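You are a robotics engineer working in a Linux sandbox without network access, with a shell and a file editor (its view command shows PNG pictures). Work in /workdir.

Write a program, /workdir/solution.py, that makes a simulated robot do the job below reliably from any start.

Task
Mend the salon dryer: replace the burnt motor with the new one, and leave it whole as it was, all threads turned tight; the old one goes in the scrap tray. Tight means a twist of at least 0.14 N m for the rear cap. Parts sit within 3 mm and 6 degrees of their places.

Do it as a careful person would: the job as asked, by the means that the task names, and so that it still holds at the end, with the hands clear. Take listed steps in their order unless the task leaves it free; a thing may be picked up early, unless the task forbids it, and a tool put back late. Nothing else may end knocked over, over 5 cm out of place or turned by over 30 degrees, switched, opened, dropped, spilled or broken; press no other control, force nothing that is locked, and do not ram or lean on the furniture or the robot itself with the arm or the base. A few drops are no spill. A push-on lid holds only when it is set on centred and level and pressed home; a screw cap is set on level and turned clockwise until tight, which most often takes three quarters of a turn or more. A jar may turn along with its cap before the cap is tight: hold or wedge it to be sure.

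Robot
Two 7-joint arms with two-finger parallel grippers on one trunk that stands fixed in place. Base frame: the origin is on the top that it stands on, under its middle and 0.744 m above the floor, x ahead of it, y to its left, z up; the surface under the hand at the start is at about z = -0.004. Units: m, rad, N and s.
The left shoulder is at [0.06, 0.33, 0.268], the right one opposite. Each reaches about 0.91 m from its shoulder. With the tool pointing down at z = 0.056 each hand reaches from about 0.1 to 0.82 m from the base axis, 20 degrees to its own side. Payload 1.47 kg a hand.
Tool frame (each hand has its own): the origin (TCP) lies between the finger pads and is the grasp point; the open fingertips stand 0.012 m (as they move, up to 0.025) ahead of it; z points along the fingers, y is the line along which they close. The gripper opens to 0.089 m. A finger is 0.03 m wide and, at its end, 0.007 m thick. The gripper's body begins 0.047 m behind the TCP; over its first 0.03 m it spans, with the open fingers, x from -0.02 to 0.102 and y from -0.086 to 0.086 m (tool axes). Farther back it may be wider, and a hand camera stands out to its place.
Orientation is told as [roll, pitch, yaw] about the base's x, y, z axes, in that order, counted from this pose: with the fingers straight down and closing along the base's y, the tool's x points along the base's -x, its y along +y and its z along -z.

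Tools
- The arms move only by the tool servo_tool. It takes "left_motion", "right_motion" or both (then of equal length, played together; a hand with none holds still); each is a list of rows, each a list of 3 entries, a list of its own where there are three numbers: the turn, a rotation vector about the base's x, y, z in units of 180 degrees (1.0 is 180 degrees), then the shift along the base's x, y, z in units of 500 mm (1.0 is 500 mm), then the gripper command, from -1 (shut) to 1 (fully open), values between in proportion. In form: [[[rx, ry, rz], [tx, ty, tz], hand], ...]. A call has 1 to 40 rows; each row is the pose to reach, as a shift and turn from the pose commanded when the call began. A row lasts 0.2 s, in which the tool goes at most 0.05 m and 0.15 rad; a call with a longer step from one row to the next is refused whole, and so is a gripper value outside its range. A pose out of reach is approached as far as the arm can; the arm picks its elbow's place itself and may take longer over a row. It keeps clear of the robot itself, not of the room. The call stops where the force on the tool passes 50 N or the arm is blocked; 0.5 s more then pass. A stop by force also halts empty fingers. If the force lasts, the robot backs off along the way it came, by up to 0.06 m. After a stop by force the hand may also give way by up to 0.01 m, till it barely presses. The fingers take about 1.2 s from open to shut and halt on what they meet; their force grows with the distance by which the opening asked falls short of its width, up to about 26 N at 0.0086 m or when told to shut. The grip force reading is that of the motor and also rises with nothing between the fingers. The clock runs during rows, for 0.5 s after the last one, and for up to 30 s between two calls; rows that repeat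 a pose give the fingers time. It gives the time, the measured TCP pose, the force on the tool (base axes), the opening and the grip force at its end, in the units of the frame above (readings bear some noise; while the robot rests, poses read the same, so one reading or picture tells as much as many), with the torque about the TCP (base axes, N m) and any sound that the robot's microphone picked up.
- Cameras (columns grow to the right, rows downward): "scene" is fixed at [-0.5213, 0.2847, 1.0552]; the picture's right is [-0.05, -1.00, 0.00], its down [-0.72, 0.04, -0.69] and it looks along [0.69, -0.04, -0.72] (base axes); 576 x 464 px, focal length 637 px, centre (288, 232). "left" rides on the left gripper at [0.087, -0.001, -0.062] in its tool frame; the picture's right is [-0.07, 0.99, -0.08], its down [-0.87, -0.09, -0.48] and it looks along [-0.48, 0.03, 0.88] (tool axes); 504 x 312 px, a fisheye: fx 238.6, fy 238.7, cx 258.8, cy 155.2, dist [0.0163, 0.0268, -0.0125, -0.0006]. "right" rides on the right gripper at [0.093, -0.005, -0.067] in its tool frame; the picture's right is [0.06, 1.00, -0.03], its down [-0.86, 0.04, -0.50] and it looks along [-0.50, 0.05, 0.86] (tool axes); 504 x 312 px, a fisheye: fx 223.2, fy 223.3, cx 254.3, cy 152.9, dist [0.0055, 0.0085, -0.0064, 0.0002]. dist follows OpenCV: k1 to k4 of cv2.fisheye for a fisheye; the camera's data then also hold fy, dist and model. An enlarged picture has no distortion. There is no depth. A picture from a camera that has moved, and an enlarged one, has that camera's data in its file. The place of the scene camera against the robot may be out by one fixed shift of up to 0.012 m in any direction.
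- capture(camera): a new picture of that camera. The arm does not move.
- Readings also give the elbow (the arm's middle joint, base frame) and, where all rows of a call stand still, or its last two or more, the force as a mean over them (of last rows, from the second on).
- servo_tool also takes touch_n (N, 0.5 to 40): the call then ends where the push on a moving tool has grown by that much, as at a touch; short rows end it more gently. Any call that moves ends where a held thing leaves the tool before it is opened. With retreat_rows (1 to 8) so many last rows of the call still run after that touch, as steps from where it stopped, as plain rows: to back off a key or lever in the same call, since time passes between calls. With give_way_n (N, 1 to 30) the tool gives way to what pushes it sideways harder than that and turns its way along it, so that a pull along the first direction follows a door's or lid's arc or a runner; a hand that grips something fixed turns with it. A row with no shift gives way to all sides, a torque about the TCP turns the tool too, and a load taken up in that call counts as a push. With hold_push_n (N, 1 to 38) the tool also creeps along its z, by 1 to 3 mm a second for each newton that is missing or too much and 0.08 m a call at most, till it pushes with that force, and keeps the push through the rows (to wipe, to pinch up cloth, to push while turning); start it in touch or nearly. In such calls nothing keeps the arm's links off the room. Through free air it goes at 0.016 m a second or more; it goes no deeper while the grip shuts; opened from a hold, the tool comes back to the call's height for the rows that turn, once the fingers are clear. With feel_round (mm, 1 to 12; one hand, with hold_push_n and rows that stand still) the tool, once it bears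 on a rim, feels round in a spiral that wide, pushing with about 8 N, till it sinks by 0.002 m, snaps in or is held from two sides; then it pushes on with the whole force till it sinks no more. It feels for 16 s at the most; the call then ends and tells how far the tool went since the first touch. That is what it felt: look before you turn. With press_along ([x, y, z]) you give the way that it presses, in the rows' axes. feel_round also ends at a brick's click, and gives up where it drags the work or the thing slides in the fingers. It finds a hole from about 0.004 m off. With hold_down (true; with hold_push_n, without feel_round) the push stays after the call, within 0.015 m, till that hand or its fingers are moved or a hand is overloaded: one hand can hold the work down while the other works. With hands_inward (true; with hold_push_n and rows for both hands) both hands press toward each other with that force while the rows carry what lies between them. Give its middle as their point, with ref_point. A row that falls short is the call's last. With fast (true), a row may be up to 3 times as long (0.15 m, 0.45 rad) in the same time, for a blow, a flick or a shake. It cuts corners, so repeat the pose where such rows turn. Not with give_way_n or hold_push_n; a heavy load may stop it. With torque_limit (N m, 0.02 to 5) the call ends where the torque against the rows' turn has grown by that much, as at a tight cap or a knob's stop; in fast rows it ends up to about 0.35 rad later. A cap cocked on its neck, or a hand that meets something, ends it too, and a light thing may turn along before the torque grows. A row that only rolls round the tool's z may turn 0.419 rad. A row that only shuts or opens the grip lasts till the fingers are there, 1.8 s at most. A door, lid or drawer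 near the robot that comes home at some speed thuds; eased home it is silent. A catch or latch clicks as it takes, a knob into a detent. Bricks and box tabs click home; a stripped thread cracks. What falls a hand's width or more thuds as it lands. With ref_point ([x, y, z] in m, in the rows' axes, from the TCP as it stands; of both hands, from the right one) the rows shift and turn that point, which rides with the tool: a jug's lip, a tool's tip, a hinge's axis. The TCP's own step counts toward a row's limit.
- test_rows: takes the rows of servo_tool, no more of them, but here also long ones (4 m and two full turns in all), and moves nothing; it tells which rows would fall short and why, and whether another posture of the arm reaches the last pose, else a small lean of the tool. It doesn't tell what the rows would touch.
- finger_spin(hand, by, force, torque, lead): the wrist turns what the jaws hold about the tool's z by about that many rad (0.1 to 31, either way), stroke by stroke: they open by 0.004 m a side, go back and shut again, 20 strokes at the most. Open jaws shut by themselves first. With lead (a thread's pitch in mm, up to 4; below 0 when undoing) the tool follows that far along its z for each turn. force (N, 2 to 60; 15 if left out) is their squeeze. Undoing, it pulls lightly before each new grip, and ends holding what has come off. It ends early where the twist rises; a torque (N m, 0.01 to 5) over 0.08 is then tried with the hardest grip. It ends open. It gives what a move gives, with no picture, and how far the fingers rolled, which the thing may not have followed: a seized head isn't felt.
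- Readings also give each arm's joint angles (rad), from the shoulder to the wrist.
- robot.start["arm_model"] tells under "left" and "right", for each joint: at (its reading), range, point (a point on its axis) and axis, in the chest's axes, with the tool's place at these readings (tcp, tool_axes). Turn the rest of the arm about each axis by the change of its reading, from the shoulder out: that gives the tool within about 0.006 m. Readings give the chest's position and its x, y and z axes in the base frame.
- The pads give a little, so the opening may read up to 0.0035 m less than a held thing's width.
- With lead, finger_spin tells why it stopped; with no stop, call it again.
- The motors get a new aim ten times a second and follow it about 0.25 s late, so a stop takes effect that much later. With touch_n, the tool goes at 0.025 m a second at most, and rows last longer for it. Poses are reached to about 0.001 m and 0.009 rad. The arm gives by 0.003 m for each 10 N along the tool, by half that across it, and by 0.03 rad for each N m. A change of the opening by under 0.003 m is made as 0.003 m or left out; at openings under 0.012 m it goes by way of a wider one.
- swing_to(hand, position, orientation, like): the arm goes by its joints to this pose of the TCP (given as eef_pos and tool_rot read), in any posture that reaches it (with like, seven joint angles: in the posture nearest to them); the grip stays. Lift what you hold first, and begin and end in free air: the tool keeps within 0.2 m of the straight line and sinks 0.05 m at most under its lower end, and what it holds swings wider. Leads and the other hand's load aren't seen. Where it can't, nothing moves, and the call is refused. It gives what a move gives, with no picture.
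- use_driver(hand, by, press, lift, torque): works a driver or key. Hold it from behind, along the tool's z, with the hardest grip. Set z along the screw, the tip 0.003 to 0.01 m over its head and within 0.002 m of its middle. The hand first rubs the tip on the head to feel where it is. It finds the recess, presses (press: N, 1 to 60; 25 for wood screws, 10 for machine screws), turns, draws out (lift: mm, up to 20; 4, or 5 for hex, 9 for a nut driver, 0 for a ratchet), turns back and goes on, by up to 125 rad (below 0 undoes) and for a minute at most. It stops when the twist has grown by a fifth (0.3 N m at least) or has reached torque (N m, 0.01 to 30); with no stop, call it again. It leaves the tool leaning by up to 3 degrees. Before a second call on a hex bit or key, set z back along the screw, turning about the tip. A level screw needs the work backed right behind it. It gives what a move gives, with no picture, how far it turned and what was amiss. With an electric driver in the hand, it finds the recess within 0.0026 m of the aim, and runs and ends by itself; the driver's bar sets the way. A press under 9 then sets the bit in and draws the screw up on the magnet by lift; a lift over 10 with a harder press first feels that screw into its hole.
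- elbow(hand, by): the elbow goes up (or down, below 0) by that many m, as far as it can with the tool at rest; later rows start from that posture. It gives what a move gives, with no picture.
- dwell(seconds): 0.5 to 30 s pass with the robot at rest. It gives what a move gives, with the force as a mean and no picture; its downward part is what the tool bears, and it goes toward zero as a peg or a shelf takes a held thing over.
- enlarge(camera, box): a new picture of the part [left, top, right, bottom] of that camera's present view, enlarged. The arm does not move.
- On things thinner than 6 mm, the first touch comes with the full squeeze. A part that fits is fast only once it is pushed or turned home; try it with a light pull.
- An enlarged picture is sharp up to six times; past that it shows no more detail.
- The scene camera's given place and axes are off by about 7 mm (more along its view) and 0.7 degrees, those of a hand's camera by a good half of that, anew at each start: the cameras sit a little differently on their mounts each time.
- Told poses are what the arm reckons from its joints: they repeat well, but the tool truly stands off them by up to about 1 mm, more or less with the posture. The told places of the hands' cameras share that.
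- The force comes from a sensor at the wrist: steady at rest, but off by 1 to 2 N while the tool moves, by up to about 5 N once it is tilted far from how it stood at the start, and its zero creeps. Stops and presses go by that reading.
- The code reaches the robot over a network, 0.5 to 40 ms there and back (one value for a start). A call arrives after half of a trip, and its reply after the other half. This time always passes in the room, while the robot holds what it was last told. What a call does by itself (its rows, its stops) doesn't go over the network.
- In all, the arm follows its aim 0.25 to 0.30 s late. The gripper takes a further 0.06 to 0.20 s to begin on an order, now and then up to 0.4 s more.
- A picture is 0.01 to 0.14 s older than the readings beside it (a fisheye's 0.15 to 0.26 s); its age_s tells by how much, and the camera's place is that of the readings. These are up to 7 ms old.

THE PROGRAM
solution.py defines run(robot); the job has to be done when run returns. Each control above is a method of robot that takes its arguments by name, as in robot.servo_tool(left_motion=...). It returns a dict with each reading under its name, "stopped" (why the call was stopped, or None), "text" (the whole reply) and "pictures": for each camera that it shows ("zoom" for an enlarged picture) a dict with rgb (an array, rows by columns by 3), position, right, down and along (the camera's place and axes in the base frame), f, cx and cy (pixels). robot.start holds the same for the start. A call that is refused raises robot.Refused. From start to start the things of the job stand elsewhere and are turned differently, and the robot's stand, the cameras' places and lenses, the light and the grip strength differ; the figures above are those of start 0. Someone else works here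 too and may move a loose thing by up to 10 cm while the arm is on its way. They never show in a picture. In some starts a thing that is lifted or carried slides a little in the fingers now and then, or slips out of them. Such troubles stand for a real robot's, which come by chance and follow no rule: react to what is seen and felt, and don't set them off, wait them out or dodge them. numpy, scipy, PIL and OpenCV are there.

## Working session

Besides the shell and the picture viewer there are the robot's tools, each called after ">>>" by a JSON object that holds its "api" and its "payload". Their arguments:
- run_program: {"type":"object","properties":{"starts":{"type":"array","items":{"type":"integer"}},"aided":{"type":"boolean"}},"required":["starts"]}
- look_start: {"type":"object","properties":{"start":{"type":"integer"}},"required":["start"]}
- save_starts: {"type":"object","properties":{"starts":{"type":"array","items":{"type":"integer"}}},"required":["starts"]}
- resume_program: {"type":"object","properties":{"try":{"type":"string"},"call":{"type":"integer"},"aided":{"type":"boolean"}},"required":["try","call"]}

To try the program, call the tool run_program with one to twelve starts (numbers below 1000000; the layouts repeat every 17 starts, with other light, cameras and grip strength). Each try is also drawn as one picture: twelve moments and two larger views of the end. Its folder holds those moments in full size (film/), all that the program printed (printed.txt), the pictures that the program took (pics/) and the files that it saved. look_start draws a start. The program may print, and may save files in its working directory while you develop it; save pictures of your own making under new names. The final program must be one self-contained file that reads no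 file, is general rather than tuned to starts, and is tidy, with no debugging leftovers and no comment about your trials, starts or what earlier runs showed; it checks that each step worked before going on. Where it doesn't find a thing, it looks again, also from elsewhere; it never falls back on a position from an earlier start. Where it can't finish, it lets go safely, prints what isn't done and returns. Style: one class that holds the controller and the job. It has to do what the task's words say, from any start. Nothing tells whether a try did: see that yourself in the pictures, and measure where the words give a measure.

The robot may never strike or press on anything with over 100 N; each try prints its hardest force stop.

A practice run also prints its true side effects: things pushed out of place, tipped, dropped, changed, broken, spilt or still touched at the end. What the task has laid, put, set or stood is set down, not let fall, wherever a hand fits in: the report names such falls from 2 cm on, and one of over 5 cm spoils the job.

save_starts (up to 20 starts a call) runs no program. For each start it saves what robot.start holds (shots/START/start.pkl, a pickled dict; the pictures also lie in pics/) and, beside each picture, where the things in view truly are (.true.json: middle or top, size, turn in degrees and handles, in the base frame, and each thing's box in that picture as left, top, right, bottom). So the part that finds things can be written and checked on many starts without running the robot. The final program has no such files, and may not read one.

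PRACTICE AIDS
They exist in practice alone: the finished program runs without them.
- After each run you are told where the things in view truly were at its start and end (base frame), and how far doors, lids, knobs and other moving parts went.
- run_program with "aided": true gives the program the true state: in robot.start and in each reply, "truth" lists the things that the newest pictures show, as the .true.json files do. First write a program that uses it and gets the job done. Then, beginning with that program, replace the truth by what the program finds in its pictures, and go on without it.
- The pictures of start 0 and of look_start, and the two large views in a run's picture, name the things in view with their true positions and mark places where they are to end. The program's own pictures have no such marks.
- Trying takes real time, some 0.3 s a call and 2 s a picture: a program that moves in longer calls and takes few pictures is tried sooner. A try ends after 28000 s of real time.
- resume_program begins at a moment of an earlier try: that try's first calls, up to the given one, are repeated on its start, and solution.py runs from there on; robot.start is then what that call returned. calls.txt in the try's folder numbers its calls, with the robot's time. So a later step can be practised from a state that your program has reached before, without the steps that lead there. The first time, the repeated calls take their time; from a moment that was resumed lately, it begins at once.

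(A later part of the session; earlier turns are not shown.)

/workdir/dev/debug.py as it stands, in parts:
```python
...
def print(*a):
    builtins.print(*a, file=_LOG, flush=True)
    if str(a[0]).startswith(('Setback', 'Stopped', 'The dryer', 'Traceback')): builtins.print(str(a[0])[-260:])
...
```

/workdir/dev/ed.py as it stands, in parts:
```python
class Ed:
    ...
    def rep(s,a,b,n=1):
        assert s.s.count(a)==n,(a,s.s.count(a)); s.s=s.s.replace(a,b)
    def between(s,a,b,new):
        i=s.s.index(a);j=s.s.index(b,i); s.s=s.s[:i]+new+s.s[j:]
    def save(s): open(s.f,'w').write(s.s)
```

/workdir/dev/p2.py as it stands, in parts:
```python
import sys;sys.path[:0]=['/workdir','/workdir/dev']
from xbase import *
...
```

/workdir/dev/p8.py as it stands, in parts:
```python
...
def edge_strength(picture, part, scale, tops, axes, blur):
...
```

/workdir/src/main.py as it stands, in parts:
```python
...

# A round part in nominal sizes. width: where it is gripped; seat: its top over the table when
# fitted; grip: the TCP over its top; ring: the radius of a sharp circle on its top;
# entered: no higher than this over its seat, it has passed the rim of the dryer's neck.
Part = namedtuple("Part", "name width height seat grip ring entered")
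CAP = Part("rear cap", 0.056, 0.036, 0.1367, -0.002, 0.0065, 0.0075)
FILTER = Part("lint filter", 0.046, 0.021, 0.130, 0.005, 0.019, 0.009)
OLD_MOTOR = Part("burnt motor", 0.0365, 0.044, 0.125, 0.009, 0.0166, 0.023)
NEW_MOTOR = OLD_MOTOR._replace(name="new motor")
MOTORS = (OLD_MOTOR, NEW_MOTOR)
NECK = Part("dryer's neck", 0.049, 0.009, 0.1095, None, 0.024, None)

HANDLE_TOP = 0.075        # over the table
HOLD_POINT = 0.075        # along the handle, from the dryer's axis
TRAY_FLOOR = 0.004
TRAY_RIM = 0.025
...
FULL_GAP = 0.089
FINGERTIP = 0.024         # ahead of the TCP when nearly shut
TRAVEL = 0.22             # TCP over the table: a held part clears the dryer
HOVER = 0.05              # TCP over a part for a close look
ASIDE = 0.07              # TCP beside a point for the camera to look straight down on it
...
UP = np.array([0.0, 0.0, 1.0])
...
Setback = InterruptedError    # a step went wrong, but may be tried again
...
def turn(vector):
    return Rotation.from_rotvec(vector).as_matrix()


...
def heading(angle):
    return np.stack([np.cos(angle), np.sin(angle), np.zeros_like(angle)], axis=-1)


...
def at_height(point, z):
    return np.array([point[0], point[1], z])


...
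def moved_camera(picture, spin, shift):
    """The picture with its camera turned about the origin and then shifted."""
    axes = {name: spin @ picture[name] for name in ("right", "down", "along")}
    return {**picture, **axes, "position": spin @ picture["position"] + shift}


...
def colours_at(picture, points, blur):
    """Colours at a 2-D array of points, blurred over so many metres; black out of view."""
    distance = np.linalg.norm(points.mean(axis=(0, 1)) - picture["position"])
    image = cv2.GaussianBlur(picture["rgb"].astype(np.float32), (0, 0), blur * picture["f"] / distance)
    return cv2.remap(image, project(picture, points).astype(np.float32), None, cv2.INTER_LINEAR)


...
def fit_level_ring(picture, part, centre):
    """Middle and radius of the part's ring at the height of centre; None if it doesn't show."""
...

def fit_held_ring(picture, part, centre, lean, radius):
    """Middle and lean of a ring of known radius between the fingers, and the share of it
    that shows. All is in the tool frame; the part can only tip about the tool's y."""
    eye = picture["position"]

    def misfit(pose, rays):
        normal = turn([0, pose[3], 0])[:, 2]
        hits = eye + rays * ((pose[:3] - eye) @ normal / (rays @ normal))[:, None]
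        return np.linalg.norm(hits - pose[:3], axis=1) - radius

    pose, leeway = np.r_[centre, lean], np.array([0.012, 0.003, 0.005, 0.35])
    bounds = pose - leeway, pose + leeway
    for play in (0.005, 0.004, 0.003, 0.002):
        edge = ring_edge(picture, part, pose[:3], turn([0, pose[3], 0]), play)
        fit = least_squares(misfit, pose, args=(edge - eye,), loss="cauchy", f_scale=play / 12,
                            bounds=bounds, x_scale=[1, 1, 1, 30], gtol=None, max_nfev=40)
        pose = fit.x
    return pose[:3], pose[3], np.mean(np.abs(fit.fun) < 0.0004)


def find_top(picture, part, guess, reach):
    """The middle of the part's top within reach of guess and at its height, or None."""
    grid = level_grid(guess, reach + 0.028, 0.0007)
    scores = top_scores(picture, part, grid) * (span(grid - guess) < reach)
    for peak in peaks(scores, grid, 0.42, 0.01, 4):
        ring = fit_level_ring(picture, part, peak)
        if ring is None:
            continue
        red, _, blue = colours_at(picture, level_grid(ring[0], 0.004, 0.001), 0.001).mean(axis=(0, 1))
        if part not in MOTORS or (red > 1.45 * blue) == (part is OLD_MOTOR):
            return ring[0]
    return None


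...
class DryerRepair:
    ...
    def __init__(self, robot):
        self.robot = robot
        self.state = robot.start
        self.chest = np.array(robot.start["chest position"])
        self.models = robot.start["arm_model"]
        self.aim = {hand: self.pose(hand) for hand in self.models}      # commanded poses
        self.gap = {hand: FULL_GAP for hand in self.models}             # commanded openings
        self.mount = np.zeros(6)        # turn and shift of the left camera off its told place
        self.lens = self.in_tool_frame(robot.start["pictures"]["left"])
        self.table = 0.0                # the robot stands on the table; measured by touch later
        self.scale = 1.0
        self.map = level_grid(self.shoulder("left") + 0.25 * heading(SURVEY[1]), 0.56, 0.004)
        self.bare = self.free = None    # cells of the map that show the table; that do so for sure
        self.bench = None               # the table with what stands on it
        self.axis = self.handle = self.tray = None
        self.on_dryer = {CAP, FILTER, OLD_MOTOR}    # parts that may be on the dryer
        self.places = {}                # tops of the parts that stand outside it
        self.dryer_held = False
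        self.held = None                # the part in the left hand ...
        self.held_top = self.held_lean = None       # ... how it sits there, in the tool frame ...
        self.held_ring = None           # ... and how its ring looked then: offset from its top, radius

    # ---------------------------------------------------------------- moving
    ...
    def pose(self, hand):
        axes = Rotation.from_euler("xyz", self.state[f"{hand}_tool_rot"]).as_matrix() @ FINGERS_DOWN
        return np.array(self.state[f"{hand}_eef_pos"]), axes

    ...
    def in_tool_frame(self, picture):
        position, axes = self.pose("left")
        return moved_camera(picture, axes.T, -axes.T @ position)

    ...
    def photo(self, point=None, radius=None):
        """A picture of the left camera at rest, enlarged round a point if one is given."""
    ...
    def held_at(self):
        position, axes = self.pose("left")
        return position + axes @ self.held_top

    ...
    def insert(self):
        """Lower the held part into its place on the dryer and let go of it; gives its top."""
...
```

```bash
cd /workdir && sed -n 520,1100p src/main.py
```

```text
    def map_at(self, height):
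        return self.map + (self.table + height) * UP

    def survey(self):
        """Map the table, and find the dryer and the tray on it."""
        self.park_right()
        pictures = []
        for azimuth in SURVEY:
            self.go_to_lookout(azimuth)
            pictures.append(self.photo())
        middle = span(self.map - self.map.mean(axis=(0, 1)) + 0.08 * heading(SURVEY[1])) < 0.25
        votes = np.sum([bare_table(picture, self.map_at(0), middle) for picture in pictures], axis=0)
        patches, _ = ndimage.label(ndimage.binary_opening(votes > 0, iterations=2))
        self.bare = patches == 1 + np.bincount(patches[middle], minlength=2)[1:].argmax()
        self.free = self.bare & (votes > 1)
        cells = 0.09 / grid_step(self.map)
        self.bench = ndimage.distance_transform_edt(ndimage.distance_transform_edt(~self.bare) <= cells) > cells
        self.axis = self.search_dryer(pictures)
        self.calibrate()
        self.handle = find_handle(pictures, at_height(self.axis, self.table + HANDLE_TOP - 0.015))
        trays = [tray for tray in map(self.tray_in, pictures) if tray]
        self.tray = max(trays, key=lambda tray: tray[1]) if trays else self.search_tray()

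    def lookouts(self, near=None):
        """Visit the places from which the table is looked over, the nearest first."""
        wanted = bearing((self.aim["left"][0] if near is None else near) - self.shoulder("left"))
        for gap, azimuths in ((FULL_GAP, SURVEY), (0.0, (0.9, 0.0, -0.7, -1.15))):
            self.grip("left", gap)      # the fingers hide other places when shut
            for azimuth in sorted(azimuths, key=lambda a: abs(a - wanted)):
                try:
                    self.go_to_lookout(azimuth)
                except Setback:
                    if self.state["stopped"]:
                        raise
                    continue
                yield self.photo()

    def search_dryer(self, pictures):
        """The cap's top. The leaflet shows one too, but not in one place in all pictures."""
        grid = self.map_at(CAP.seat)
        fine = level_grid(grid.mean(axis=(0, 1)), 0.56, 0.002)
        inland = ndimage.distance_transform_edt(self.bench) * grid_step(grid) > 0.035
        scores = np.mean([ndimage.maximum_filter(top_scores(picture, CAP, fine), 7)[::2, ::2]
                          for picture in pictures], axis=0)
        for _ in self.lookouts():
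            for guess in peaks(scores * inland, grid, 0.2, 0.04, 3):
                top = self.sight(CAP, guess, 0.03)
                if top is not None:
                    return top
        raise Stuck("the dryer is not to be seen")

    def search_part(self, part, near):
        """Look closely at every small thing on the table until the part turns up."""
        r = span(level_grid(0.0, 0.06, grid_step(self.map)))
        for picture in self.lookouts(near):
            clutter = ~bare_table(picture, self.map_at(part.height / 2), self.free)
            scores = window_mean(clutter, r < 0.024) - window_mean(clutter, (r > 0.04) & (r < 0.06))
            for guess in peaks(scores * self.bench, self.map_at(part.height * self.scale), 0.2, 0.06, 7):
                top = self.sight(part, guess, 0.06)
                if top is not None:
                    return top
        raise Stuck(f"the {part.name} is not to be seen standing on the table")

    def tray_in(self, picture):
        return find_tray(picture, level_grid(self.map_at(TRAY_RIM - 0.003).mean(axis=(0, 1)), 0.45, 0.002))

    def search_tray(self):
        for picture in self.lookouts():
            tray = self.tray_in(picture)
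            if tray:
                return tray
        raise Stuck("the scrap tray is not to be seen")

    def feel_top(self, lowest):
        """The height of what lies under the shut fingertips; None if nothing does above lowest."""
        self.grip("left", 0.0)
        touched = self.lower("left", lowest + FINGERTIP, 3)
        return self.pose("left")[0][2] - FINGERTIP if touched else None

    def calibrate(self):
        """Find the dryer's axis and the camera's true mount together: see the cap's badge
        from several sides and heights, and feel how high it is."""
        yaw, views = self.mid_yaw("left", self.axis), []

        def view():
            picture = self.photo(self.axis, 0.045)
            top = find_top(picture, CAP, self.axis, 0.025)
            if top is not None:
                views.append((self.in_tool_frame(picture), self.pose("left"), project(picture, top)))

        def misfit(guess):
            errors = [(project(self.placed(picture, pose, guess[2:]), at_height(guess, self.axis[2])) - pixel)
                      / picture["f"] for picture, pose, pixel in views]
            return np.r_[np.ravel(errors) / 0.002, guess[2:5] / 0.008, guess[5:] / 0.004]

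        for offset in (0.17 * UP, 0.09 * UP + ASIDE * heading(yaw + 1.5)):
            self.swing("left", self.axis + offset, tool_axes(yaw + 1.5))
            view()
        for roll in (2.1, -2.1, 0.0):
            self.swing("left", self.axis + 0.06 * UP, tool_axes(yaw + roll))
            view()
        top = self.feel_top(self.axis[2] - 0.03)
        if top is None:
            raise Stuck("the rear cap is not where it was seen")
        self.axis = at_height(self.axis, top)
        self.move("left", self.axis + 0.032 * UP)
        self.grip("left", FULL_GAP)
        self.move("left", self.axis + 0.018 * UP)
        view()
        self.rise()
        if len(views) < 5:
            raise Stuck("the rear cap does not show clearly")
        fit = least_squares(misfit, np.r_[self.axis[:2], self.mount], x_scale=0.001)
        self.axis, self.mount = at_height(fit.x, top), fit.x[2:]
        self.table = top - CAP.seat

    def measure_table(self):
        """Feel the table's height; the cap's height over it gives the parts' size."""
        spot = self.free_spot()
        self.move_clear("left", spot + 0.045 * UP)
        table = self.feel_top(self.table - 0.015)
        self.rise()
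        if table is None or abs(table - self.table) > 0.014:
            raise Setback("the table was not felt where it should be")
        self.table, self.scale = table, (self.axis[2] - table) / CAP.seat

    def free_spot(self):
        """Go over a bare spot of the table, away from the handle; gives that spot."""
        for _ in range(TRIES):
            grid = self.map_at(0)
            room = ndimage.distance_transform_edt(self.free) * grid_step(grid)
            for top in self.places.values():
                room = np.minimum(room, span(grid - top) - 0.03)
            out = span(grid - self.shoulder("left"))
            usable = ((out > 0.24) & (out < 0.5) & (grid[..., 0] > 0.1) & (span(grid - self.axis) > 0.13)
                      & (ndimage.distance_transform_edt(self.bench) * grid_step(grid) > 0.09)
                      & ((grid - self.axis) @ heading(self.handle) < -0.06))
            merit = 10 * np.minimum(room, 0.07) - span(grid - self.axis)
            spot = grid[np.unravel_index(np.where(usable, merit, -9).argmax(), merit.shape)]
            self.reach_for(spot + 0.025 * UP, 0.07, leans=(0.0,))
            bare = bare_table(self.photo(), grid, self.free & (span(grid - spot) < 0.15))
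            taken = ~bare & (span(grid - spot) < 0.045)
            if taken.sum() < 12:
                return spot
            self.free &= ~taken
        raise Setback("no bare spot was found on the table")

    # -------------------------------------------------------------- handling

    def seat(self, part):
        return at_height(self.axis, self.table + part.seat * self.scale)

    def work_yaw(self):
        """The left hand's yaw at the dryer: the camera away from the handle, if the wrist can."""
        middle = self.mid_yaw("left", self.axis)
        return middle + np.clip((self.handle - middle + np.pi) % (2 * np.pi) - np.pi, -2.6, 2.6)

    def open_round(self, part):
        self.held = None
        self.grip("left", part.width * self.scale + 0.016)

    def squeeze(self, part):
        self.grip("left", 0.0)
        if abs(self.state["left_finger_gap"] - part.width * self.scale) > 0.006:
            raise Setback(f"the fingers did not close on the {part.name}")

    def grasp(self, part, top, yaw, lean=0.0):
        """Take hold of a part from just above it, and note how it sits in the hand."""
        self.open_round(part)
        self.move_clear("left", top + (part.grip + 0.012 * abs(lean)) * UP, tool_axes(yaw, lean))
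        self.squeeze(part)
        position, axes = self.pose("left")
        self.held, self.held_top, self.held_lean = part, axes.T @ (top - position) * [1, 0, 1], lean

    def holding(self):
        return self.held is not None and self.state["left_finger_gap"] > self.held.width * self.scale - 0.008

    def held_at(self):
        position, axes = self.pose("left")
        return position + axes @ self.held_top

    def check_held(self):
        if not self.holding():
            raise Setback(f"the {self.held.name} slipped out of the fingers")

    def pick_up(self, part):
        """Find a part on the table, wherever it is by now, and lift it."""
        top = near = self.places.pop(part, None)
        for _ in range(TRIES):
            guess = self.search_part(part, near) if top is None else top
            self.open_round(part)
            yaw, lean = self.reach_for(guess + part.grip * UP, self.gap["left"])
            top = self.sight(part, guess, 0.11)
            if top is None or span(top - guess) > 0.005:
                continue
            self.move_clear("left", top + HOVER * UP, tool_axes(yaw, lean))
            top = self.sight(part, top, 0.012)
            if top is not None:
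                break
        else:
            raise Setback(f"the {part.name} is not where it was seen")
        self.places[part] = top
        self.grasp(part, top, yaw, lean)
        middle, radius = fit_level_ring(self.photo(top, 0.035), part, top) or (top, part.ring * self.scale)
        self.held_ring = self.pose("left")[1].T @ (middle - self.held_at()), radius
        self.rise()
        self.check_held()

    def look_in_hand(self):
        """See whether the held part has slid in the fingers since it was picked up."""
        self.check_held()
        offset, radius = self.held_ring
        picture = self.in_tool_frame(self.photo(self.held_at(), 0.04))
        fits = [fit_held_ring(picture, self.held, self.held_top + offset + sunk * UP, self.held_lean, radius)
                for sunk in np.arange(-0.006, 0.013, 0.003)]
        middle, lean, share = max(fits, key=lambda fit: fit[2])
        if share < 0.6:
            raise Setback(f"the {self.held.name} does not show clearly in the fingers")
        if np.linalg.norm(middle - offset - self.held_top) > 0.0013:
            self.held_top = (middle - offset) * [1, 0, 1]
        if abs(lean - self.held_lean) > 0.025:
            self.held_lean = lean

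    def put_down(self, spot, axes):
        """Lower the held part onto a spot under the hand and let go once it bears."""
        part = self.held
        self.check_held()
        top = spot + part.height * self.scale * UP
        target = top - axes @ self.held_top
        self.places[part] = top
        self.move_clear("left", target + 0.025 * UP, axes)
        if not self.lower("left", target[2] - 0.01, 4):
            raise Setback(f"nothing was felt under the {part.name}")
        self.check_held()
        self.open_round(part)
        self.on_dryer.discard(part)
        self.rise()

    def put_aside(self):
        spot = self.free_spot()
        self.put_down(spot, self.aim["left"][1])

    def top_on_dryer(self, part):
        """Feel for the part on the dryer's axis; gives its top, or None if it is not there."""
        seat = self.seat(part)
        self.go_over(seat, self.work_yaw())
        self.move_clear("left", seat + (part.height + FINGERTIP + 0.005) * UP)
        top = self.feel_top(seat[2] - 0.003)
        self.servo("left", 0.012 * UP)
        return None if top is None else at_height(seat, top)

    def look_down_on(self, part):
        """Tells whether the part is seen in its place, and takes the dryer's axis from it,
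        since the dryer has some play in its stand."""
        seat, yaw = self.seat(part), self.work_yaw()
        self.go_over(seat + ASIDE * heading(yaw), yaw)
        top = self.sight(part, seat, 0.008)
        if top is not None:
            self.axis = at_height(top, self.axis[2])
        return top is not None

    def hold_dryer(self):
        """Press the handle into its stand with the right hand, which leans away from the left."""
        if self.dryer_held:
            return
        if (self.aim["left"][0] - self.axis) @ heading(self.handle) > -0.05:
            self.go_to_lookout(SURVEY[0])
        tip = at_height(self.axis + HOLD_POINT * heading(self.handle), self.table + HANDLE_TOP * self.scale)
        away = bearing(heading(self.handle) + 2 * heading(self.mid_yaw("right", tip)))
        axes = turn(0.45 * heading(away + np.pi / 2)) @ tool_axes(away + np.pi / 2)
        target = tip - FINGERTIP * axes[:, 2]
        self.grip("right", 0.0)
        self.swing("right", target + 0.3 * UP, axes)
        self.move_clear("right", target + 0.02 * UP)
        if not self.lower("right", target[2] - 0.012, 5):
            raise Setback("the right hand did not feel the handle")
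        self.servo("right", rest=8, hold_push_n=10, hold_down=True, press_along=[0, 0, -1])
        self.dryer_held = True

    def roll(self, angle, **options):
        """Turn the left hand about the dryer's axis; above zero undoes the cap."""
        return self.servo("left", spin=angle * UP, **options)

    def grasp_cap(self, top, roll):
        """Grip the cap on the dryer, with the wrist rolled so far from its middle."""
        yaw = self.mid_yaw("left", top) + roll
        self.open_round(CAP)
        self.move("left", at_height(self.aim["left"][0], max(self.aim["left"][0][2], top[2] + HOVER)))
        self.swing("left", top + HOVER * UP, tool_axes(yaw))
        self.grasp(CAP, top, yaw)

    def unscrew_cap(self, top):
        """Undo the cap stroke by stroke until it lifts freely."""
        climb = THREAD_PITCH * self.scale * STROKE / (2 * np.pi) * UP
        self.grasp_cap(top, -STROKE / 2)
        for stroke in range(8):
            self.roll(STROKE, shift=climb)
            if stroke >= 2:
                snagged = self.servo("left", 0.005 * UP, pace=0.002, rest=3, touch_n=6)
                if not snagged and self.state["left_ft_force"][2] > -1.5:
                    return
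                self.servo("left", -0.005 * UP, pace=0.002, touch_n=6)
            self.grip("left", CAP.width * self.scale + 0.014)
            self.roll(-STROKE, spin_pace=0.4)
            self.squeeze(CAP)
        raise Stuck("the rear cap does not come off")

    def rock_off_filter(self):
        """Unclip the held filter and rock it off the motor, which may follow a straight pull."""
        for angle in (0.055, 0.07, 0.085):
            (start, axes), height = self.aim["left"], self.held_at()[2]
            for _ in range(8):
                self.servo("left", 0.0015 * UP, rest=1)
                if self.held_at()[2] > height + 0.002:
                    break
            for step in range(2, 18):
                tilt = turn((-1) ** step * angle * axes[:, 0])
                self.move("left", start + (0.001 * step - 0.018) * UP + 0.018 * tilt @ UP, tilt @ axes, rest=1)
            self.move("left", start + 0.018 * UP, axes)
            self.draw_up()
            if any(self.sight(motor, self.seat(motor) + 0.008 * UP, 0.015) is not None for motor in MOTORS):
                return
            self.lower("left", start[2], 8)
        raise Setback("the motor does not part from the lint filter")

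    def draw_up(self):
        self.servo("left", 0.035 * UP, pace=0.002)
        self.check_held()
        self.rise()

    def take_off(self, part):
        """Take a part off the dryer into the left hand. Tells whether it was there."""
        if part not in self.on_dryer:
            return False
        if part is not CAP:
            self.hold_dryer()
        top = self.top_on_dryer(part)
        if top is None:
            self.on_dryer.discard(part)
            return False
        if part is CAP:
            self.unscrew_cap(top)
        else:
            self.grasp(part, top, self.work_yaw())
        if part is FILTER:
            self.rock_off_filter()
        else:
            self.draw_up()
        return True

    def insert(self):
        """Lower the held part into its place on the dryer and let go of it; gives its top."""
        part, yaw = self.held, self.work_yaw()
        seat = self.seat(part)
        self.on_dryer.add(part)
        self.go_over(seat, yaw)
        ring = heading(yaw + np.pi * np.array([0, 1, 0.5, 1.5]))
        for nudge in (0 * UP, *(0.0015 * ring), *(0.003 * ring)):
            self.look_in_hand()
            axes = tool_axes(yaw, self.held_lean)
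            home = seat + nudge - axes @ self.held_top
            clear = home + (part.height * self.scale + 0.002) * UP
            self.move_clear("left", clear + 0.004 * UP, axes)
            self.move_clear("left", at_height(2 * clear - self.pose("left")[0], clear[2]))
            self.lower("left", home[2] - 0.004, 5 if part is CAP else 10)
            self.check_held()
            top = self.held_at()
            if top[2] < seat[2] + part.entered:
                self.open_round(part)
                self.places.pop(part)
                self.move("left", at_height(self.aim["left"][0], seat[2] + HOVER + 0.01))
                return at_height(seat, top[2])
            self.move("left", clear + 0.01 * UP)
        raise Setback(f"the {part.name} does not enter its place")

    def press_home(self, part):
        """Push on the rim of an inserted part with both fingertips."""
        seat = self.seat(part)
        self.swing("left", seat + (HOVER + 0.01) * UP, tool_axes(self.work_yaw()))
        self.grip("left", part.width * self.scale - 0.015)
        for force in (16, 26):
            if not self.lower("left", seat[2] + FINGERTIP - 0.011, force):
                raise Setback(f"the {part.name} is not felt in its place")
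            if self.pose("left")[0][2] - FINGERTIP < seat[2] + 0.0023:
                return
        raise Setback(f"the {part.name} does not go home")

    def screw_down(self, top):
        """Turn the cap stroke by stroke until it binds at the end of its thread; gives its top."""
        for _ in range(6):
            self.grasp_cap(top, STROKE / 2)
            binds = any(self.roll(-STROKE / 4, hold_push_n=4, torque_limit=0.12) for _ in range(4))
            top = at_height(top, self.held_at()[2])
            if binds and top[2] < self.seat(CAP)[2] + 0.0015:
                return top
        raise Setback("the rear cap does not run down its thread")

    def tighten(self):
        self.grasp_cap(self.seat(CAP), 1.0)
        slack = self.call("dwell", seconds=0.5)["left_ft_torque"][2]
        for _ in range(80):
            self.roll(-0.015, rest=2)
            if self.state["left_ft_torque"][2] - max(slack, 0.0) > TIGHT:
                self.open_round(CAP)
                return
        raise Setback("the rear cap does not get tight")

    # --------------------------------------------------------------- the job

    def remove(self, part):
        if self.take_off(part):
            self.put_aside()

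    def scrap_old_motor(self):
        if not self.take_off(OLD_MOTOR):
            self.park_right()
            self.tray = self.search_tray()
            self.pick_up(OLD_MOTOR)
        for _ in range(TRIES):
            middle = self.tray[0]
            out = middle - self.shoulder("left")
            spot = at_height(middle + np.clip(COLUMN_ROOM - span(out), 0, 0.015) * heading(bearing(out)),
                             self.table + TRAY_FLOOR)
            yaw, lean = self.reach_for(spot + (OLD_MOTOR.height + OLD_MOTOR.grip) * UP, 0.055, (0.0, 0.1, 0.2, 0.3))
            self.park_right()
            self.move("left", self.aim["left"][0], tool_axes(yaw, 0.15))     # to see past the motor
            tray = self.tray_in(self.photo())
            if tray is None:
                raise Setback("the scrap tray is not where it was seen")
            self.tray = tray
            if span(tray[0] - middle) < 0.008:
                break
        else:
            raise Setback("the scrap tray does not stay in one place")
        self.put_down(spot, tool_axes(yaw, lean))
        top, tray = self.sight(OLD_MOTOR, self.places[OLD_MOTOR], 0.05), self.tray_in(self.photo()) or self.tray
        if top is None or span(top - tray[0]) > tray[1]:
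            raise Setback("the burnt motor is not seen in the scrap tray")

    def set_in(self, part, beneath):
        """Fetch a part and set it on the dryer, from scratch if an earlier attempt left it there."""
        self.remove(part)
        self.park_right()
        self.pick_up(part)
        self.look_down_on(beneath)
        return self.insert()

    def push_in(self, part, beneath):
        self.set_in(part, beneath)
        self.press_home(part)
        if not self.look_down_on(part):
            raise Setback(f"the {part.name} is not seen in its place")

    def screw_on_cap(self):
        self.screw_down(self.set_in(CAP, FILTER))
        self.tighten()
        top = self.top_on_dryer(CAP)
        if top is None or top[2] > self.seat(CAP)[2] + 0.001:
            raise Setback("the rear cap does not sit as low as it did")

    def recover(self):
        """After a setback: set down what the left hand carries, and bring both hands up."""
        if self.holding():
            top, seat = self.held_at(), self.seat(self.held)
            if span(top - seat) > 0.01 or top[2] > seat[2] + self.held.entered:
                try:
                    self.put_aside()
                except Setback:
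                    if self.holding():
                        self.lower("left", self.table, 4)
        elif self.held:
            self.places[self.held] = at_height(self.held_at(), self.table + self.held.height * self.scale)
        self.held = None
        self.grip("left", max(self.gap["left"], self.state["left_finger_gap"] + 0.016))
        self.rise()
        self.park_right()

    def attempt(self, step, *arguments):
        for _ in range(TRIES):
            try:
                return step(*arguments)
            except Setback as setback:
                reason = setback
                print(f"Setback: {reason}")
            with suppress(Setback):
                self.recover()
        raise Stuck(reason)

    def run(self):
        steps = {"find the dryer": (self.survey,),
                 "measure the table": (self.measure_table,),
                 "take off the rear cap": (self.remove, CAP),
                 "take off the lint filter": (self.remove, FILTER),
                 "put the burnt motor in the scrap tray": (self.scrap_old_motor,),
                 "fit the new motor": (self.push_in, NEW_MOTOR, NECK),
                 "fit the lint filter": (self.push_in, FILTER, NEW_MOTOR),
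                 "screw the rear cap tight": (self.screw_on_cap,)}
        try:
            for name in list(steps):
                self.attempt(*steps[name])
                del steps[name]
            print("The dryer is mended.")
        except Stuck as reason:
            print(f"Stopped: {reason}. Not done: {'; '.join(steps)}.")
        with suppress(Setback):
            self.recover()
            self.rise(0.33)


def run(robot):
    DryerRepair(robot).run()
```

```bash
cd /workdir && cat dev/debug.py dev/ed.py mk.sh && cat dev/p9.py && cat dev/p8.py && cat show.py && cat dev/short.py
```

```text
# ---- development logging
import builtins, functools, pickle, sys, traceback
_LOG = open('log.txt', 'w')
def print(*a):
    builtins.print(*a, file=_LOG, flush=True)
    if str(a[0]).startswith(('Setback', 'Stopped', 'The dryer', 'Traceback')): builtins.print(str(a[0])[-260:])
np.set_printoptions(precision=4, suppress=True, linewidth=220)
class Spy:
    def __init__(s, robot): s._r = robot; s.start = robot.start; s.Refused = robot.Refused; s.T = {}; s.n = 0
    def __getattr__(s, name):
        f = getattr(s._r, name)
        def g(**kw):
            s.n += 1
            try: r = f(**kw)
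            except s.Refused as e: print('   REFUSED', name, str(e)[:200]); raise
            for t in r.get('truth', []): s.T[t['name']] = t
            if name in ('servo_tool', 'swing_to'):
                h = kw.get('hand') or ('left' if 'left_motion' in kw else 'right')
                who = '<'.join([f.name for f in traceback.extract_stack()[:-1] if f.name not in ('w', 'servo', 'move', 'call', 'attempt', 'run', '<genexpr>')][:-4:-1])
                extra = [l[:150] for l in r['text'].split('\n') if not l.startswith(('left_', 'right_', 'chest', 'time')) and 'joints allow' not in l]
                extra = ['TOUCH' if 'as much as was asked' in e else e for e in extra]
                print(f"  {s.n} {r['time']} {h[0]} {who} p{np.round(np.array(r[h+'_eef_pos'])*1000,1)} r{r[h+'_tool_rot']} F{r[h+'_ft_force']} Tz{r[h+'_ft_torque'][2]} g{r[h+'_finger_gap']}", *extra)
            if name == 'test_rows' and 'every' not in r['text']: print('   TEST', r['text'][:200])
            return r
        return g
def _truth(self, part):
    t = self.robot.T.get(part.name)
    return '' if t is None else f"TRUE {t['centre']} top {t['foot_top_z'][1]} tilt {t['tilt']} yaw {t['yaw']}"
def _wrap(name, after):
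    f = getattr(DryerRepair, name)
    @functools.wraps(f)
    def w(self, *a, **k):
        r = f(self, *a, **k); after(self, r, *a); return r
    setattr(DryerRepair, name, w)
PICS = []
_wrap('photo', lambda s, r, *a: PICS.append(dict(pic=r, args=a, pose=s.pose('left'), T=dict(s.robot.T), n=s.robot.n, table=s.table, scale=s.scale, held=(s.held and s.held.name, s.held_top, s.held_lean, s.held_ring), who=[f.name for f in traceback.extract_stack() if f.name != 'w'][-6:-1])))
_wrap('sight', lambda s, r, part, g, *a: print('SIGHT', part.name, g, '->', r, _truth(s, part)))
_wrap('calibrate', lambda s, r: print('CALIB', s.axis, s.mount, _truth(s, CAP)))
_wrap('measure_table', lambda s, r: print('TABLE', round(s.table, 4), round(s.scale, 3), 'handle', np.degrees(s.handle), 'tray', s.tray))
_wrap('reach_for', lambda s, r, t, *a: print('REACH', t, np.array(r) - [s.mid_yaw('left', t), 0]))
_wrap('pick_up', lambda s, r, p: print('PICKED', p.name, s.held_top, s.held_lean, *s.held_ring, s.pose('left')[0] + s.pose('left')[1] @ s.held_top, _truth(s, p)))
_wrap('look_in_hand', lambda s, r: print('INHAND', s.held.name, s.held_top, round(s.held_lean, 3), s.pose('left')[0] + s.pose('left')[1] @ s.held_top, _truth(s, s.held)))
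_wrap('top_on_dryer', lambda s, r, p: print('FELT', p.name, r, s.seat(p), _truth(s, p)))
_wrap('open_round', lambda s, r, p: s.robot.T and print('   open', p.name, _truth(s, p)))
_wrap('press_home', lambda s, r, p: print('PRESSED', p.name, round(s.pose('left')[0][2] - FINGERTIP - s.seat(p)[2], 4)))
def run(robot):
    job = DryerRepair(Spy(robot))
    try: job.run()
    except Exception: print(traceback.format_exc())
    finally:
        pickle.dump(PICS, open('pics.pkl', 'wb'))
class Ed:
    def __init__(s,f='/workdir/src/main.py'): s.f=f;s.s=open(f).read()
    def rep(s,a,b,n=1):
        assert s.s.count(a)==n,(a,s.s.count(a)); s.s=s.s.replace(a,b)
    def between(s,a,b,new):
        i=s.s.index(a);j=s.s.index(b,i); s.s=s.s[:i]+new+s.s[j:]
    def save(s): open(s.f,'w').write(s.s)
cat src/main.py dev/debug.py "$@" > solution.py; python -c "import ast;ast.parse(open('solution.py').read())"
import sys;sys.path.insert(0,'dev')
from p8 import *
def fit_held(picture, part, scale, top, lean):
    best=(0,)
    slides=np.arange(-0.008,0.014,0.0003)[:,None]*turn([0,lean,0])[:,2]
    pivot=np.array([top[0],0,0.016])
    for tilt in np.arange(-0.24,0.241,0.008):
        tops=pivot+(top+slides-pivot)@turn([0,tilt,0]).T
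        sc=edge_strength(picture,part,scale,tops,turn([0,lean+tilt,0]),0.0008)
        best=max(best,(sc.max(),tilt,tops[sc.argmax()]))
    return best
S=collections.defaultdict(list)
for run in sorted(glob.glob('runs/02[89]_start*')+glob.glob('runs/019_start[0456]')):
    P=pickle.load(open(f'{run}/pics.pkl','rb'));k=0
    for p in P:
        n,top,lean,_=p['held']
        if n and p['who'][-1]=='pick_up': top0,lean0=top,lean;k=0
        if not n or not 'look_in_hand' in p['who']: continue
        k+=1
        if k>2: continue
        pos,ax=p['pose'];pic=moved_camera(p['pic'],ax.T,-ax.T@pos)
        part={q.name:q for q in(CAP,FILTER,NEW_MOTOR)}[n];t0=time.time();T=p['T'][n]
        s,tilt,tp=fit_held(pic,part,p['scale'],top0,lean0)
        mid=tp+turn([0,lean0+tilt,0])@UP*part.height*p['scale']/2
        err=(mid-ax.T@(np.array(T['centre'])-pos))*1000
        S[n].append(f"{run[14:]}: dz{(tp-top0)[2]*1000:.1f} l{np.degrees(tilt):.1f} s{s:.2f} e{err[0]:.1f},{err[2]:.1f} t{T['tilt']}")
for n in S: print(n,' | '.join(S[n]))
print(time.time()-t0)
# level filter
bad=0;N=0
for run in sorted(glob.glob('runs/02[89]_start*')+glob.glob('runs/019_start[0456]')):
    for p in pickle.load(open(f'{run}/pics.pkl','rb')):
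        t=p['T'].get('lint filter')
        if not p['args'] or not t or t['tilt']>1 or 'look_in_hand' in p['who'] or not('pick_up' in p['who'] or 'look_down_on' in p['who'] or p['who'][-2]=='fit'): continue
        g=p['args'][0]
        if span(np.array(t['centre'])-g)>0.006 or abs(t['foot_top_z'][1]-g[2])>0.003: continue
        r=find_top(p['pic'],FILTER,g,0.012);N+=1
        if r is None or span(r-t['centre'])>0.002: print(run,p['n'],p['who'][-2:],r,t['centre'])
print(N)
import sys,pickle,glob,time,collections;sys.path.insert(0,'src')
from main import *
np.set_printoptions(precision=1,suppress=True,linewidth=200)
FOOT={CAP:0.028,FILTER:0.023,NEW_MOTOR:0.0207}
def edge_strength(picture, part, scale, tops, axes, blur):
    spokes = heading(np.linspace(0, 2 * np.pi, 48, endpoint=False))
    circles = [(part.ring, 0, spokes), (part.width / 2, 0, spokes),
               (FOOT[part], part.height, heading(np.linspace(-1.1, 1.1, 24)))]
    inner, outer = (np.log(15 + colours_at(picture, tops[:, None] + np.vstack(
        [(radius * scale + side) * ways + depth * scale * UP for radius, depth, ways in circles]) @ axes.T, blur / 2))
        for side in (-blur, blur))
    step = np.linalg.norm(outer - inner, axis=-1)
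    return (step / (step + 0.25)).mean(axis=1)
def fit_held(picture, part, scale, top, lean):
    for step, count in ((0.001, 12), (0.0002, 6)):
        ticks = step * np.arange(-count, count + 1)
        tops = top + np.array([(x, 0, z) for x in ticks for z in ticks])
        leans = lean + 25 * ticks
        scores = np.array([edge_strength(picture, part, scale, tops, turn([0, angle, 0]), 0.0006 + step / 2) for angle in leans])
        row, column = np.unravel_index(scores.argmax(), scores.shape)
        top, lean = tops[column], leans[row]
    return top, lean, scores.max()
if __name__=='__main__':
  for run in sorted(glob.glob(sys.argv[1])):
    P=pickle.load(open(f'{run}/pics.pkl','rb'));k=0
    for p in P:
        n,top,lean,_=p['held']
        ref=p['who'][-1]=='pick_up'
        if not n or not ('look_in_hand' in p['who'] or ref): continue
        k=0 if ref else k+1
        if k>2: continue
        pos,ax=p['pose'];pic=moved_camera(p['pic'],ax.T,-ax.T@pos)
        part={q.name:q for q in(CAP,FILTER,NEW_MOTOR)}[n];t0=time.time();T=p['T'][n]
        if ref: top0,lean0=top,lean
        f=fit_held(pic,part,p['scale'],top0,lean0)
        mid=f[0]+turn([0,f[1],0])@UP*part.height*p['scale']/2
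        err=(mid-ax.T@(np.array(T['centre'])-pos))*1000
        print(f"\n{run[5:8]}_{run[14:]} {n[:4]}" if ref else ' |',(f[0]-top0)[[0,2]]*1000,f"l{np.degrees(f[1]-lean0):.1f} s{f[2]:.2f} e{err[[0,2]]} t{T['tilt']}",end='')
  print(time.time()-t0)
import sys,glob
from mont import *
ims=[];L=[]
for spec in sys.argv[2:]:
    run,sel=spec.split(':',1)
    P=pickle.load(open(sorted(glob.glob(f'runs/*{run}'))[-1]+'/pics.pkl','rb'))
    for i,p in enumerate(P):
        who=' '.join(p['who']);n=p['n'];N=len(P)
        if eval(sel): ims.append(cv2.resize(p['pic']['rgb'],None,fx=float(sys.argv[1]),fy=float(sys.argv[1]),interpolation=cv2.INTER_AREA));L.append(f'{run[-4:]} {n}')
mont(ims,min(len(ims),int(3.3/float(sys.argv[1]))),'view/a.png',L)
import sys,re
# short.py run regex : compact z/F listing
L=open(f'/workdir/runs/{sys.argv[1]}/log.txt').read().split('\n');n=int(sys.argv[3]) if len(sys.argv)>3 else 999
for l in L:
    if re.search(sys.argv[2],l):
        m=re.match(r'\s+(\d+) \S+ (\w) (\S+) p\[(.*?)\] r\[(.*?)\] F\[(.*?)\] Tz(\S+) g(\S+)(.*)',l)
        if m: print(m[1],m[3][:18],' '.join(m[4].split()),'F',m[6].replace(',',''),'T',m[7],m[9][:12].strip(),m[9][30:50])
        else: print(l[:170])
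        n-=1
        if n==0:break
```

```bash
cd /workdir && cp src/main.py src/v2.py && cat > /tmp/e1.py <<'EOF'
import sys; sys.path.insert(0,'/workdir/dev')
from ed import Ed
e=Ed()
e.between('# A round part in nominal sizes.','HANDLE_TOP =','''# A round part in nominal sizes. width: where it is gripped; seat: its top over the table when
# fitted; grip: the TCP over its top; entered: no higher than this over its seat, it has passed
# the rim of the dryer's neck; ring: the radius of the sharpest circle on its top;
# edges: the radius and the depth under its top of other circles that show on it.
Part = namedtuple("Part", "name width height seat grip entered ring edges")
CAP = Part("rear cap", 0.056, 0.036, 0.1367, -0.002, 0.0067, 0.0065, ((0.0264, 0), (0.028, 0.0354)))
FILTER = Part("lint filter", 0.046, 0.021, 0.130, 0.005, 0.009, 0.019, ((0.022, 0), (0.023, 0.0204)))
OLD_MOTOR = Part("burnt motor", 0.0365, 0.044, 0.125, 0.009, 0.023, 0.0166,
                 ((0.0177, 0), (0.0207, 0.0152), (0.0207, 0.0426)))
NEW_MOTOR = OLD_MOTOR._replace(name="new motor")
MOTORS = (OLD_MOTOR, NEW_MOTOR)
NECK = Part("dryer's neck", 0.049, 0.009, 0.1095, None, None, 0.024, ())

''')
e.between('def fit_held_ring(','def find_top(','''def edge_strength(picture, part, scale, tops, axes):
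    """How well the part's circles show, from 0 to 1, for each of several places of its top."""
    whole, near_side = heading(np.arange(48) * np.pi / 24), heading(np.linspace(-1.1, 1.1, 24))

    def shades(beyond):
        circles = [(radius * scale + beyond) * (near_side if depth else whole) + depth * scale * UP
                   for radius, depth in ((part.ring, 0), *part.edges)]
        return np.log(15 + colours_at(picture, tops[:, None] + np.vstack(circles) @ axes.T, 0.0004))

    contrast = np.linalg.norm(shades(0.0008) - shades(-0.0008), axis=-1)
    return (contrast / (contrast + 0.25)).mean(axis=1)


def fit_held(picture, part, scale, top, lean):
    """Top and lean of a part that was gripped with this top and lean, and how well it shows.
    All is in the tool frame; the part can slide along its axis and tip between the pads."""
    slides = np.arange(-0.008, 0.014, 0.00025)
    pivot, axis = at_height(top, PAD_DEPTH), turn([0, lean, 0]) @ UP

    def moved(slide, tilt):
        return pivot + (top + np.multiply.outer(slide, axis) - pivot) @ turn([0, tilt, 0]).T

    tilts = np.arange(-30, 31) * 0.008
    scores = np.array([edge_strength(picture, part, scale, moved(slides, tilt), turn([0, lean + tilt, 0]))
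                       - 0.2 * abs(tilt) - 2 * np.abs(slides) for tilt in tilts])
    row, column = np.unravel_index(scores.argmax(), scores.shape)
    slide, tilt = slides[column] * (abs(slides[column]) > 0.002), tilts[row] * (abs(tilts[row]) > 0.045)
    return moved(slide, tilt), lean + tilt, scores.max()


''')
e.rep('''FINGERTIP = 0.024         # ahead of the TCP when nearly shut
''','''FINGERTIP = 0.024         # ahead of the TCP when nearly shut
PAD_DEPTH = 0.016         # where the pads bear on a part, ahead of the TCP
''')
e.rep('''        self.held = None                # the part in the left hand ...
        self.held_top = self.held_lean = None       # ... how it sits there, in the tool frame ...
        self.held_ring = None           # ... and how its ring looked then: offset from its top, radius
''','''        self.held = None                # the part in the left hand ...
        self.held_top = self.held_lean = None       # ... and how it sits there, in the tool frame
''')
e.rep('''        middle, radius = fit_level_ring(self.photo(top, 0.035), part, top) or (top, part.ring * self.scale)
        self.held_ring = self.pose("left")[1].T @ (middle - self.held_at()), radius
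''','')
e.between('        offset, radius = self.held_ring','    def put_down','''        picture = self.in_tool_frame(self.photo(self.held_at(), 0.04))
        top, lean, clarity = fit_held(picture, self.held, self.scale, self.held_top, self.held_lean)
        if clarity < 0.45:
            raise Setback(f"the {self.held.name} does not show clearly in the fingers")
        self.held_top, self.held_lean = top, lean

''')
e.save()
EOF
python /tmp/e1.py && cat > dev/p11.py <<'EOF'
import sys,pickle,glob,time,collections;sys.path.insert(0,'src')
import main
from main import *
class U(pickle.Unpickler):
    def find_class(s,m,n):
        if n=='Part': return lambda *a: a
        return super().find_class(m,n)
S=collections.defaultdict(list)
runs=sorted(sum([glob.glob(g) for g in sys.argv[1:]],[]))
for run in runs:
    P=U(open(f'{run}/pics.pkl','rb')).load();k=0;last=None
    for p in P:
        n,top,lean=p['held'][:3]
        if not n or not 'look_in_hand' in p['who']:
            if 'pick_up' in p['who']: k=0
            continue
        if k==0: top0,lean0=top,lean
        k+=1
        if k>2: continue
        pos,ax=p['pose'];pic=moved_camera(p['pic'],ax.T,-ax.T@pos)
        part={q.name:q for q in(CAP,FILTER,NEW_MOTOR)}[n];t0=time.time();T=p['T'].get(n)
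        tp,l,s=fit_held(pic,part,p['scale'],top0,lean0)
        mid=tp+turn([0,l,0])@UP*part.height*p['scale']/2
        e=''
        if T:
            err=(mid-ax.T@(np.array(T['centre'])-pos))*1000;e=f" e{err[0]:.1f},{err[2]:.1f} t{T['tilt']}"
        S[n].append(f"{run[14:]}: dz{(tp-top0)[2]*1000:.1f} l{np.degrees(l-lean0):.1f} s{s:.2f}{e}")
for n in S: print(n,' | '.join(S[n]))
print(time.time()-t0)
EOF
python dev/p11.py 'runs/02[89]_start*' 'runs/019_start[0456]'
```

```text
new motor 0: dz0.0 l0.0 s0.70 e1.0,-0.6 t0 | 0: dz0.0 l0.0 s0.74 e0.3,-0.3 t2 | 4: dz0.0 l0.0 s0.71 e0.7,-0.5 t0 | 5: dz0.0 l0.0 s0.71 e1.4,-0.7 t8 | 6: dz8.7 l0.0 s0.71 e-0.1,0.3 t7 | 6: dz8.2 l0.0 s0.59 e0.4,-1.0 t107 | 6: dz5.0 l0.0 s0.72 e0.6,0.9 t1 | 0: dz0.0 l0.0 s0.73 e0.4,-0.4 t0 | 1: dz0.0 l0.0 s0.73 e0.6,-0.6 t0 | 14: dz0.0 l0.0 s0.73 e0.1,-0.8 t0 | 2: dz0.0 l0.0 s0.69 e-0.3,0.3 t0 | 7: dz0.0 l0.0 s0.70 e1.2,0.5 t0 | 9: dz0.0 l0.0 s0.72 e1.1,0.2 t0 | 10: dz0.0 l0.0 s0.74 e0.3,-1.0 t0 | 12: dz0.0 l0.0 s0.72 e0.9,-0.6 t0 | 13: dz0.0 l0.0 s0.70 e0.5,-0.3 t8 | 14: dz0.0 l0.0 s0.72 e-0.4,-0.6 t0 | 16: dz0.0 l0.0 s0.68 e1.0,-0.3 t17 | 18: dz0.0 l0.0 s0.69 e1.2,-0.1 t17 | 7: dz0.0 l0.0 s0.73 e0.5,-0.1 t0 | 8: dz7.0 l0.0 s0.71 e-0.2,-0.6 t0
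lint filter 0: dz0.0 l0.0 s0.67 e-0.2,-0.4 t0 | 4: dz0.0 l0.0 s0.69 e-0.2,0.3 t0 | 5: dz0.0 l0.0 s0.67 e-0.4,0.0 t0 | 6: dz0.0 l0.0 s0.71 e-0.5,-0.4 t1 | 0: dz0.0 l0.0 s0.70 e-0.5,-0.4 t0 | 1: dz0.0 l0.0 s0.71 e-0.1,0.0 t0 | 14: dz-0.0 l0.0 s0.69 e-1.3,-0.9 t0 | 2: dz0.0 l0.0 s0.70 e-0.5,-0.4 t0 | 7: dz0.0 l0.0 s0.69 e-0.0,-0.4 t0 | 9: dz0.0 l0.0 s0.69 e0.1,-0.3 t0 | 10: dz0.0 l0.0 s0.65 e0.5,-1.5 t1 | 10: dz0.1 l7.3 s0.60 e0.5,-0.5 t8 | 10: dz0.0 l0.0 s0.64 e0.1,0.7 t1 | 10: dz-2.2 l0.0 s0.62 e-0.1,-1.3 t1 | 10: dz0.0 l0.0 s0.65 e0.4,-1.7 t0 | 10: dz0.0 l0.0 s0.62 e0.3,0.7 t3 | 10: dz0.0 l0.0 s0.63 e0.3,-0.6 t0 | 10: dz0.0 l0.0 s0.62 e0.6,-0.7 t1 | 10: dz0.0 l0.0 s0.65 e-0.7,-1.1 t0 | 10: dz0.0 l0.0 s0.62 e-0.7,-0.7 t1 | 12: dz0.0 l0.0 s0.70 e0.3,-1.3 t0 | 13: dz-0.0 l0.0 s0.68 e0.5,-0.5 t0 | 14: dz0.0 l0.0 s0.69 e-0.6,-1.1 t0 | 16: dz-0.0 l0.0 s0.65 e1.8,0.0 t0 | 18: dz0.0 l0.0 s0.67 e-0.1,0.4 t0 | 7: dz0.0 l0.0 s0.69 e-0.1,-0.0 t0 | 8: dz0.0 l0.0 s0.65 e-0.0,-0.6 t0
rear cap 4: dz-0.0 l0.0 s0.81 e-0.4,-0.6 t0 | 5: dz0.0 l0.0 s0.83 e0.0,-0.7 t0 | 6: dz-3.7 l0.0 s0.80 e-0.1,0.0 t0 | 0: dz-0.0 l0.0 s0.82 e-0.5,-0.2 t0 | 0: dz-0.0 l0.0 s0.80 e-1.0,0.1 t0 | 1: dz-0.0 l0.0 s0.83 e-0.0,-0.2 t0 | 2: dz0.0 l0.0 s0.80 e-0.7,0.5 t0 | 9: dz3.3 l0.0 s0.81 e-0.3,-0.8 t1 | 12: dz-0.0 l0.0 s0.82 e0.1,-0.7 t0 | 13: dz-0.0 l0.0 s0.81 e0.3,-0.8 t0 | 13: dz-3.5 l0.0 s0.82 e0.0,-0.2 t0 | 14: dz-0.0 l0.0 s0.82 e-0.9,-1.5 t0 | 14: dz0.0 l0.0 s0.81 e0.1,-0.8 t0 | 14: dz0.0 l0.0 s0.81 e-0.6,-0.6 t0 | 14: dz-0.0 l0.0 s0.81 e-1.0,-0.8 t0 | 14: dz0.0 l0.0 s0.82 e-1.6,-1.0 t0 | 16: dz0.0 l0.0 s0.82 e0.7,-0.2 t0 | 16: dz0.0 l0.0 s0.80 e1.1,-0.1 t0 | 18: dz-0.0 l0.0 s0.80 e-0.5,-0.2 t0 | 18: dz-0.0 l0.0 s0.78 e-0.2,0.2 t0 | 7: dz0.0 l0.0 s0.80 e0.5,0.4 t0 | 8: dz-0.0 l0.0 s0.81 e-0.9,0.0 t0
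0.39490580558776855
```

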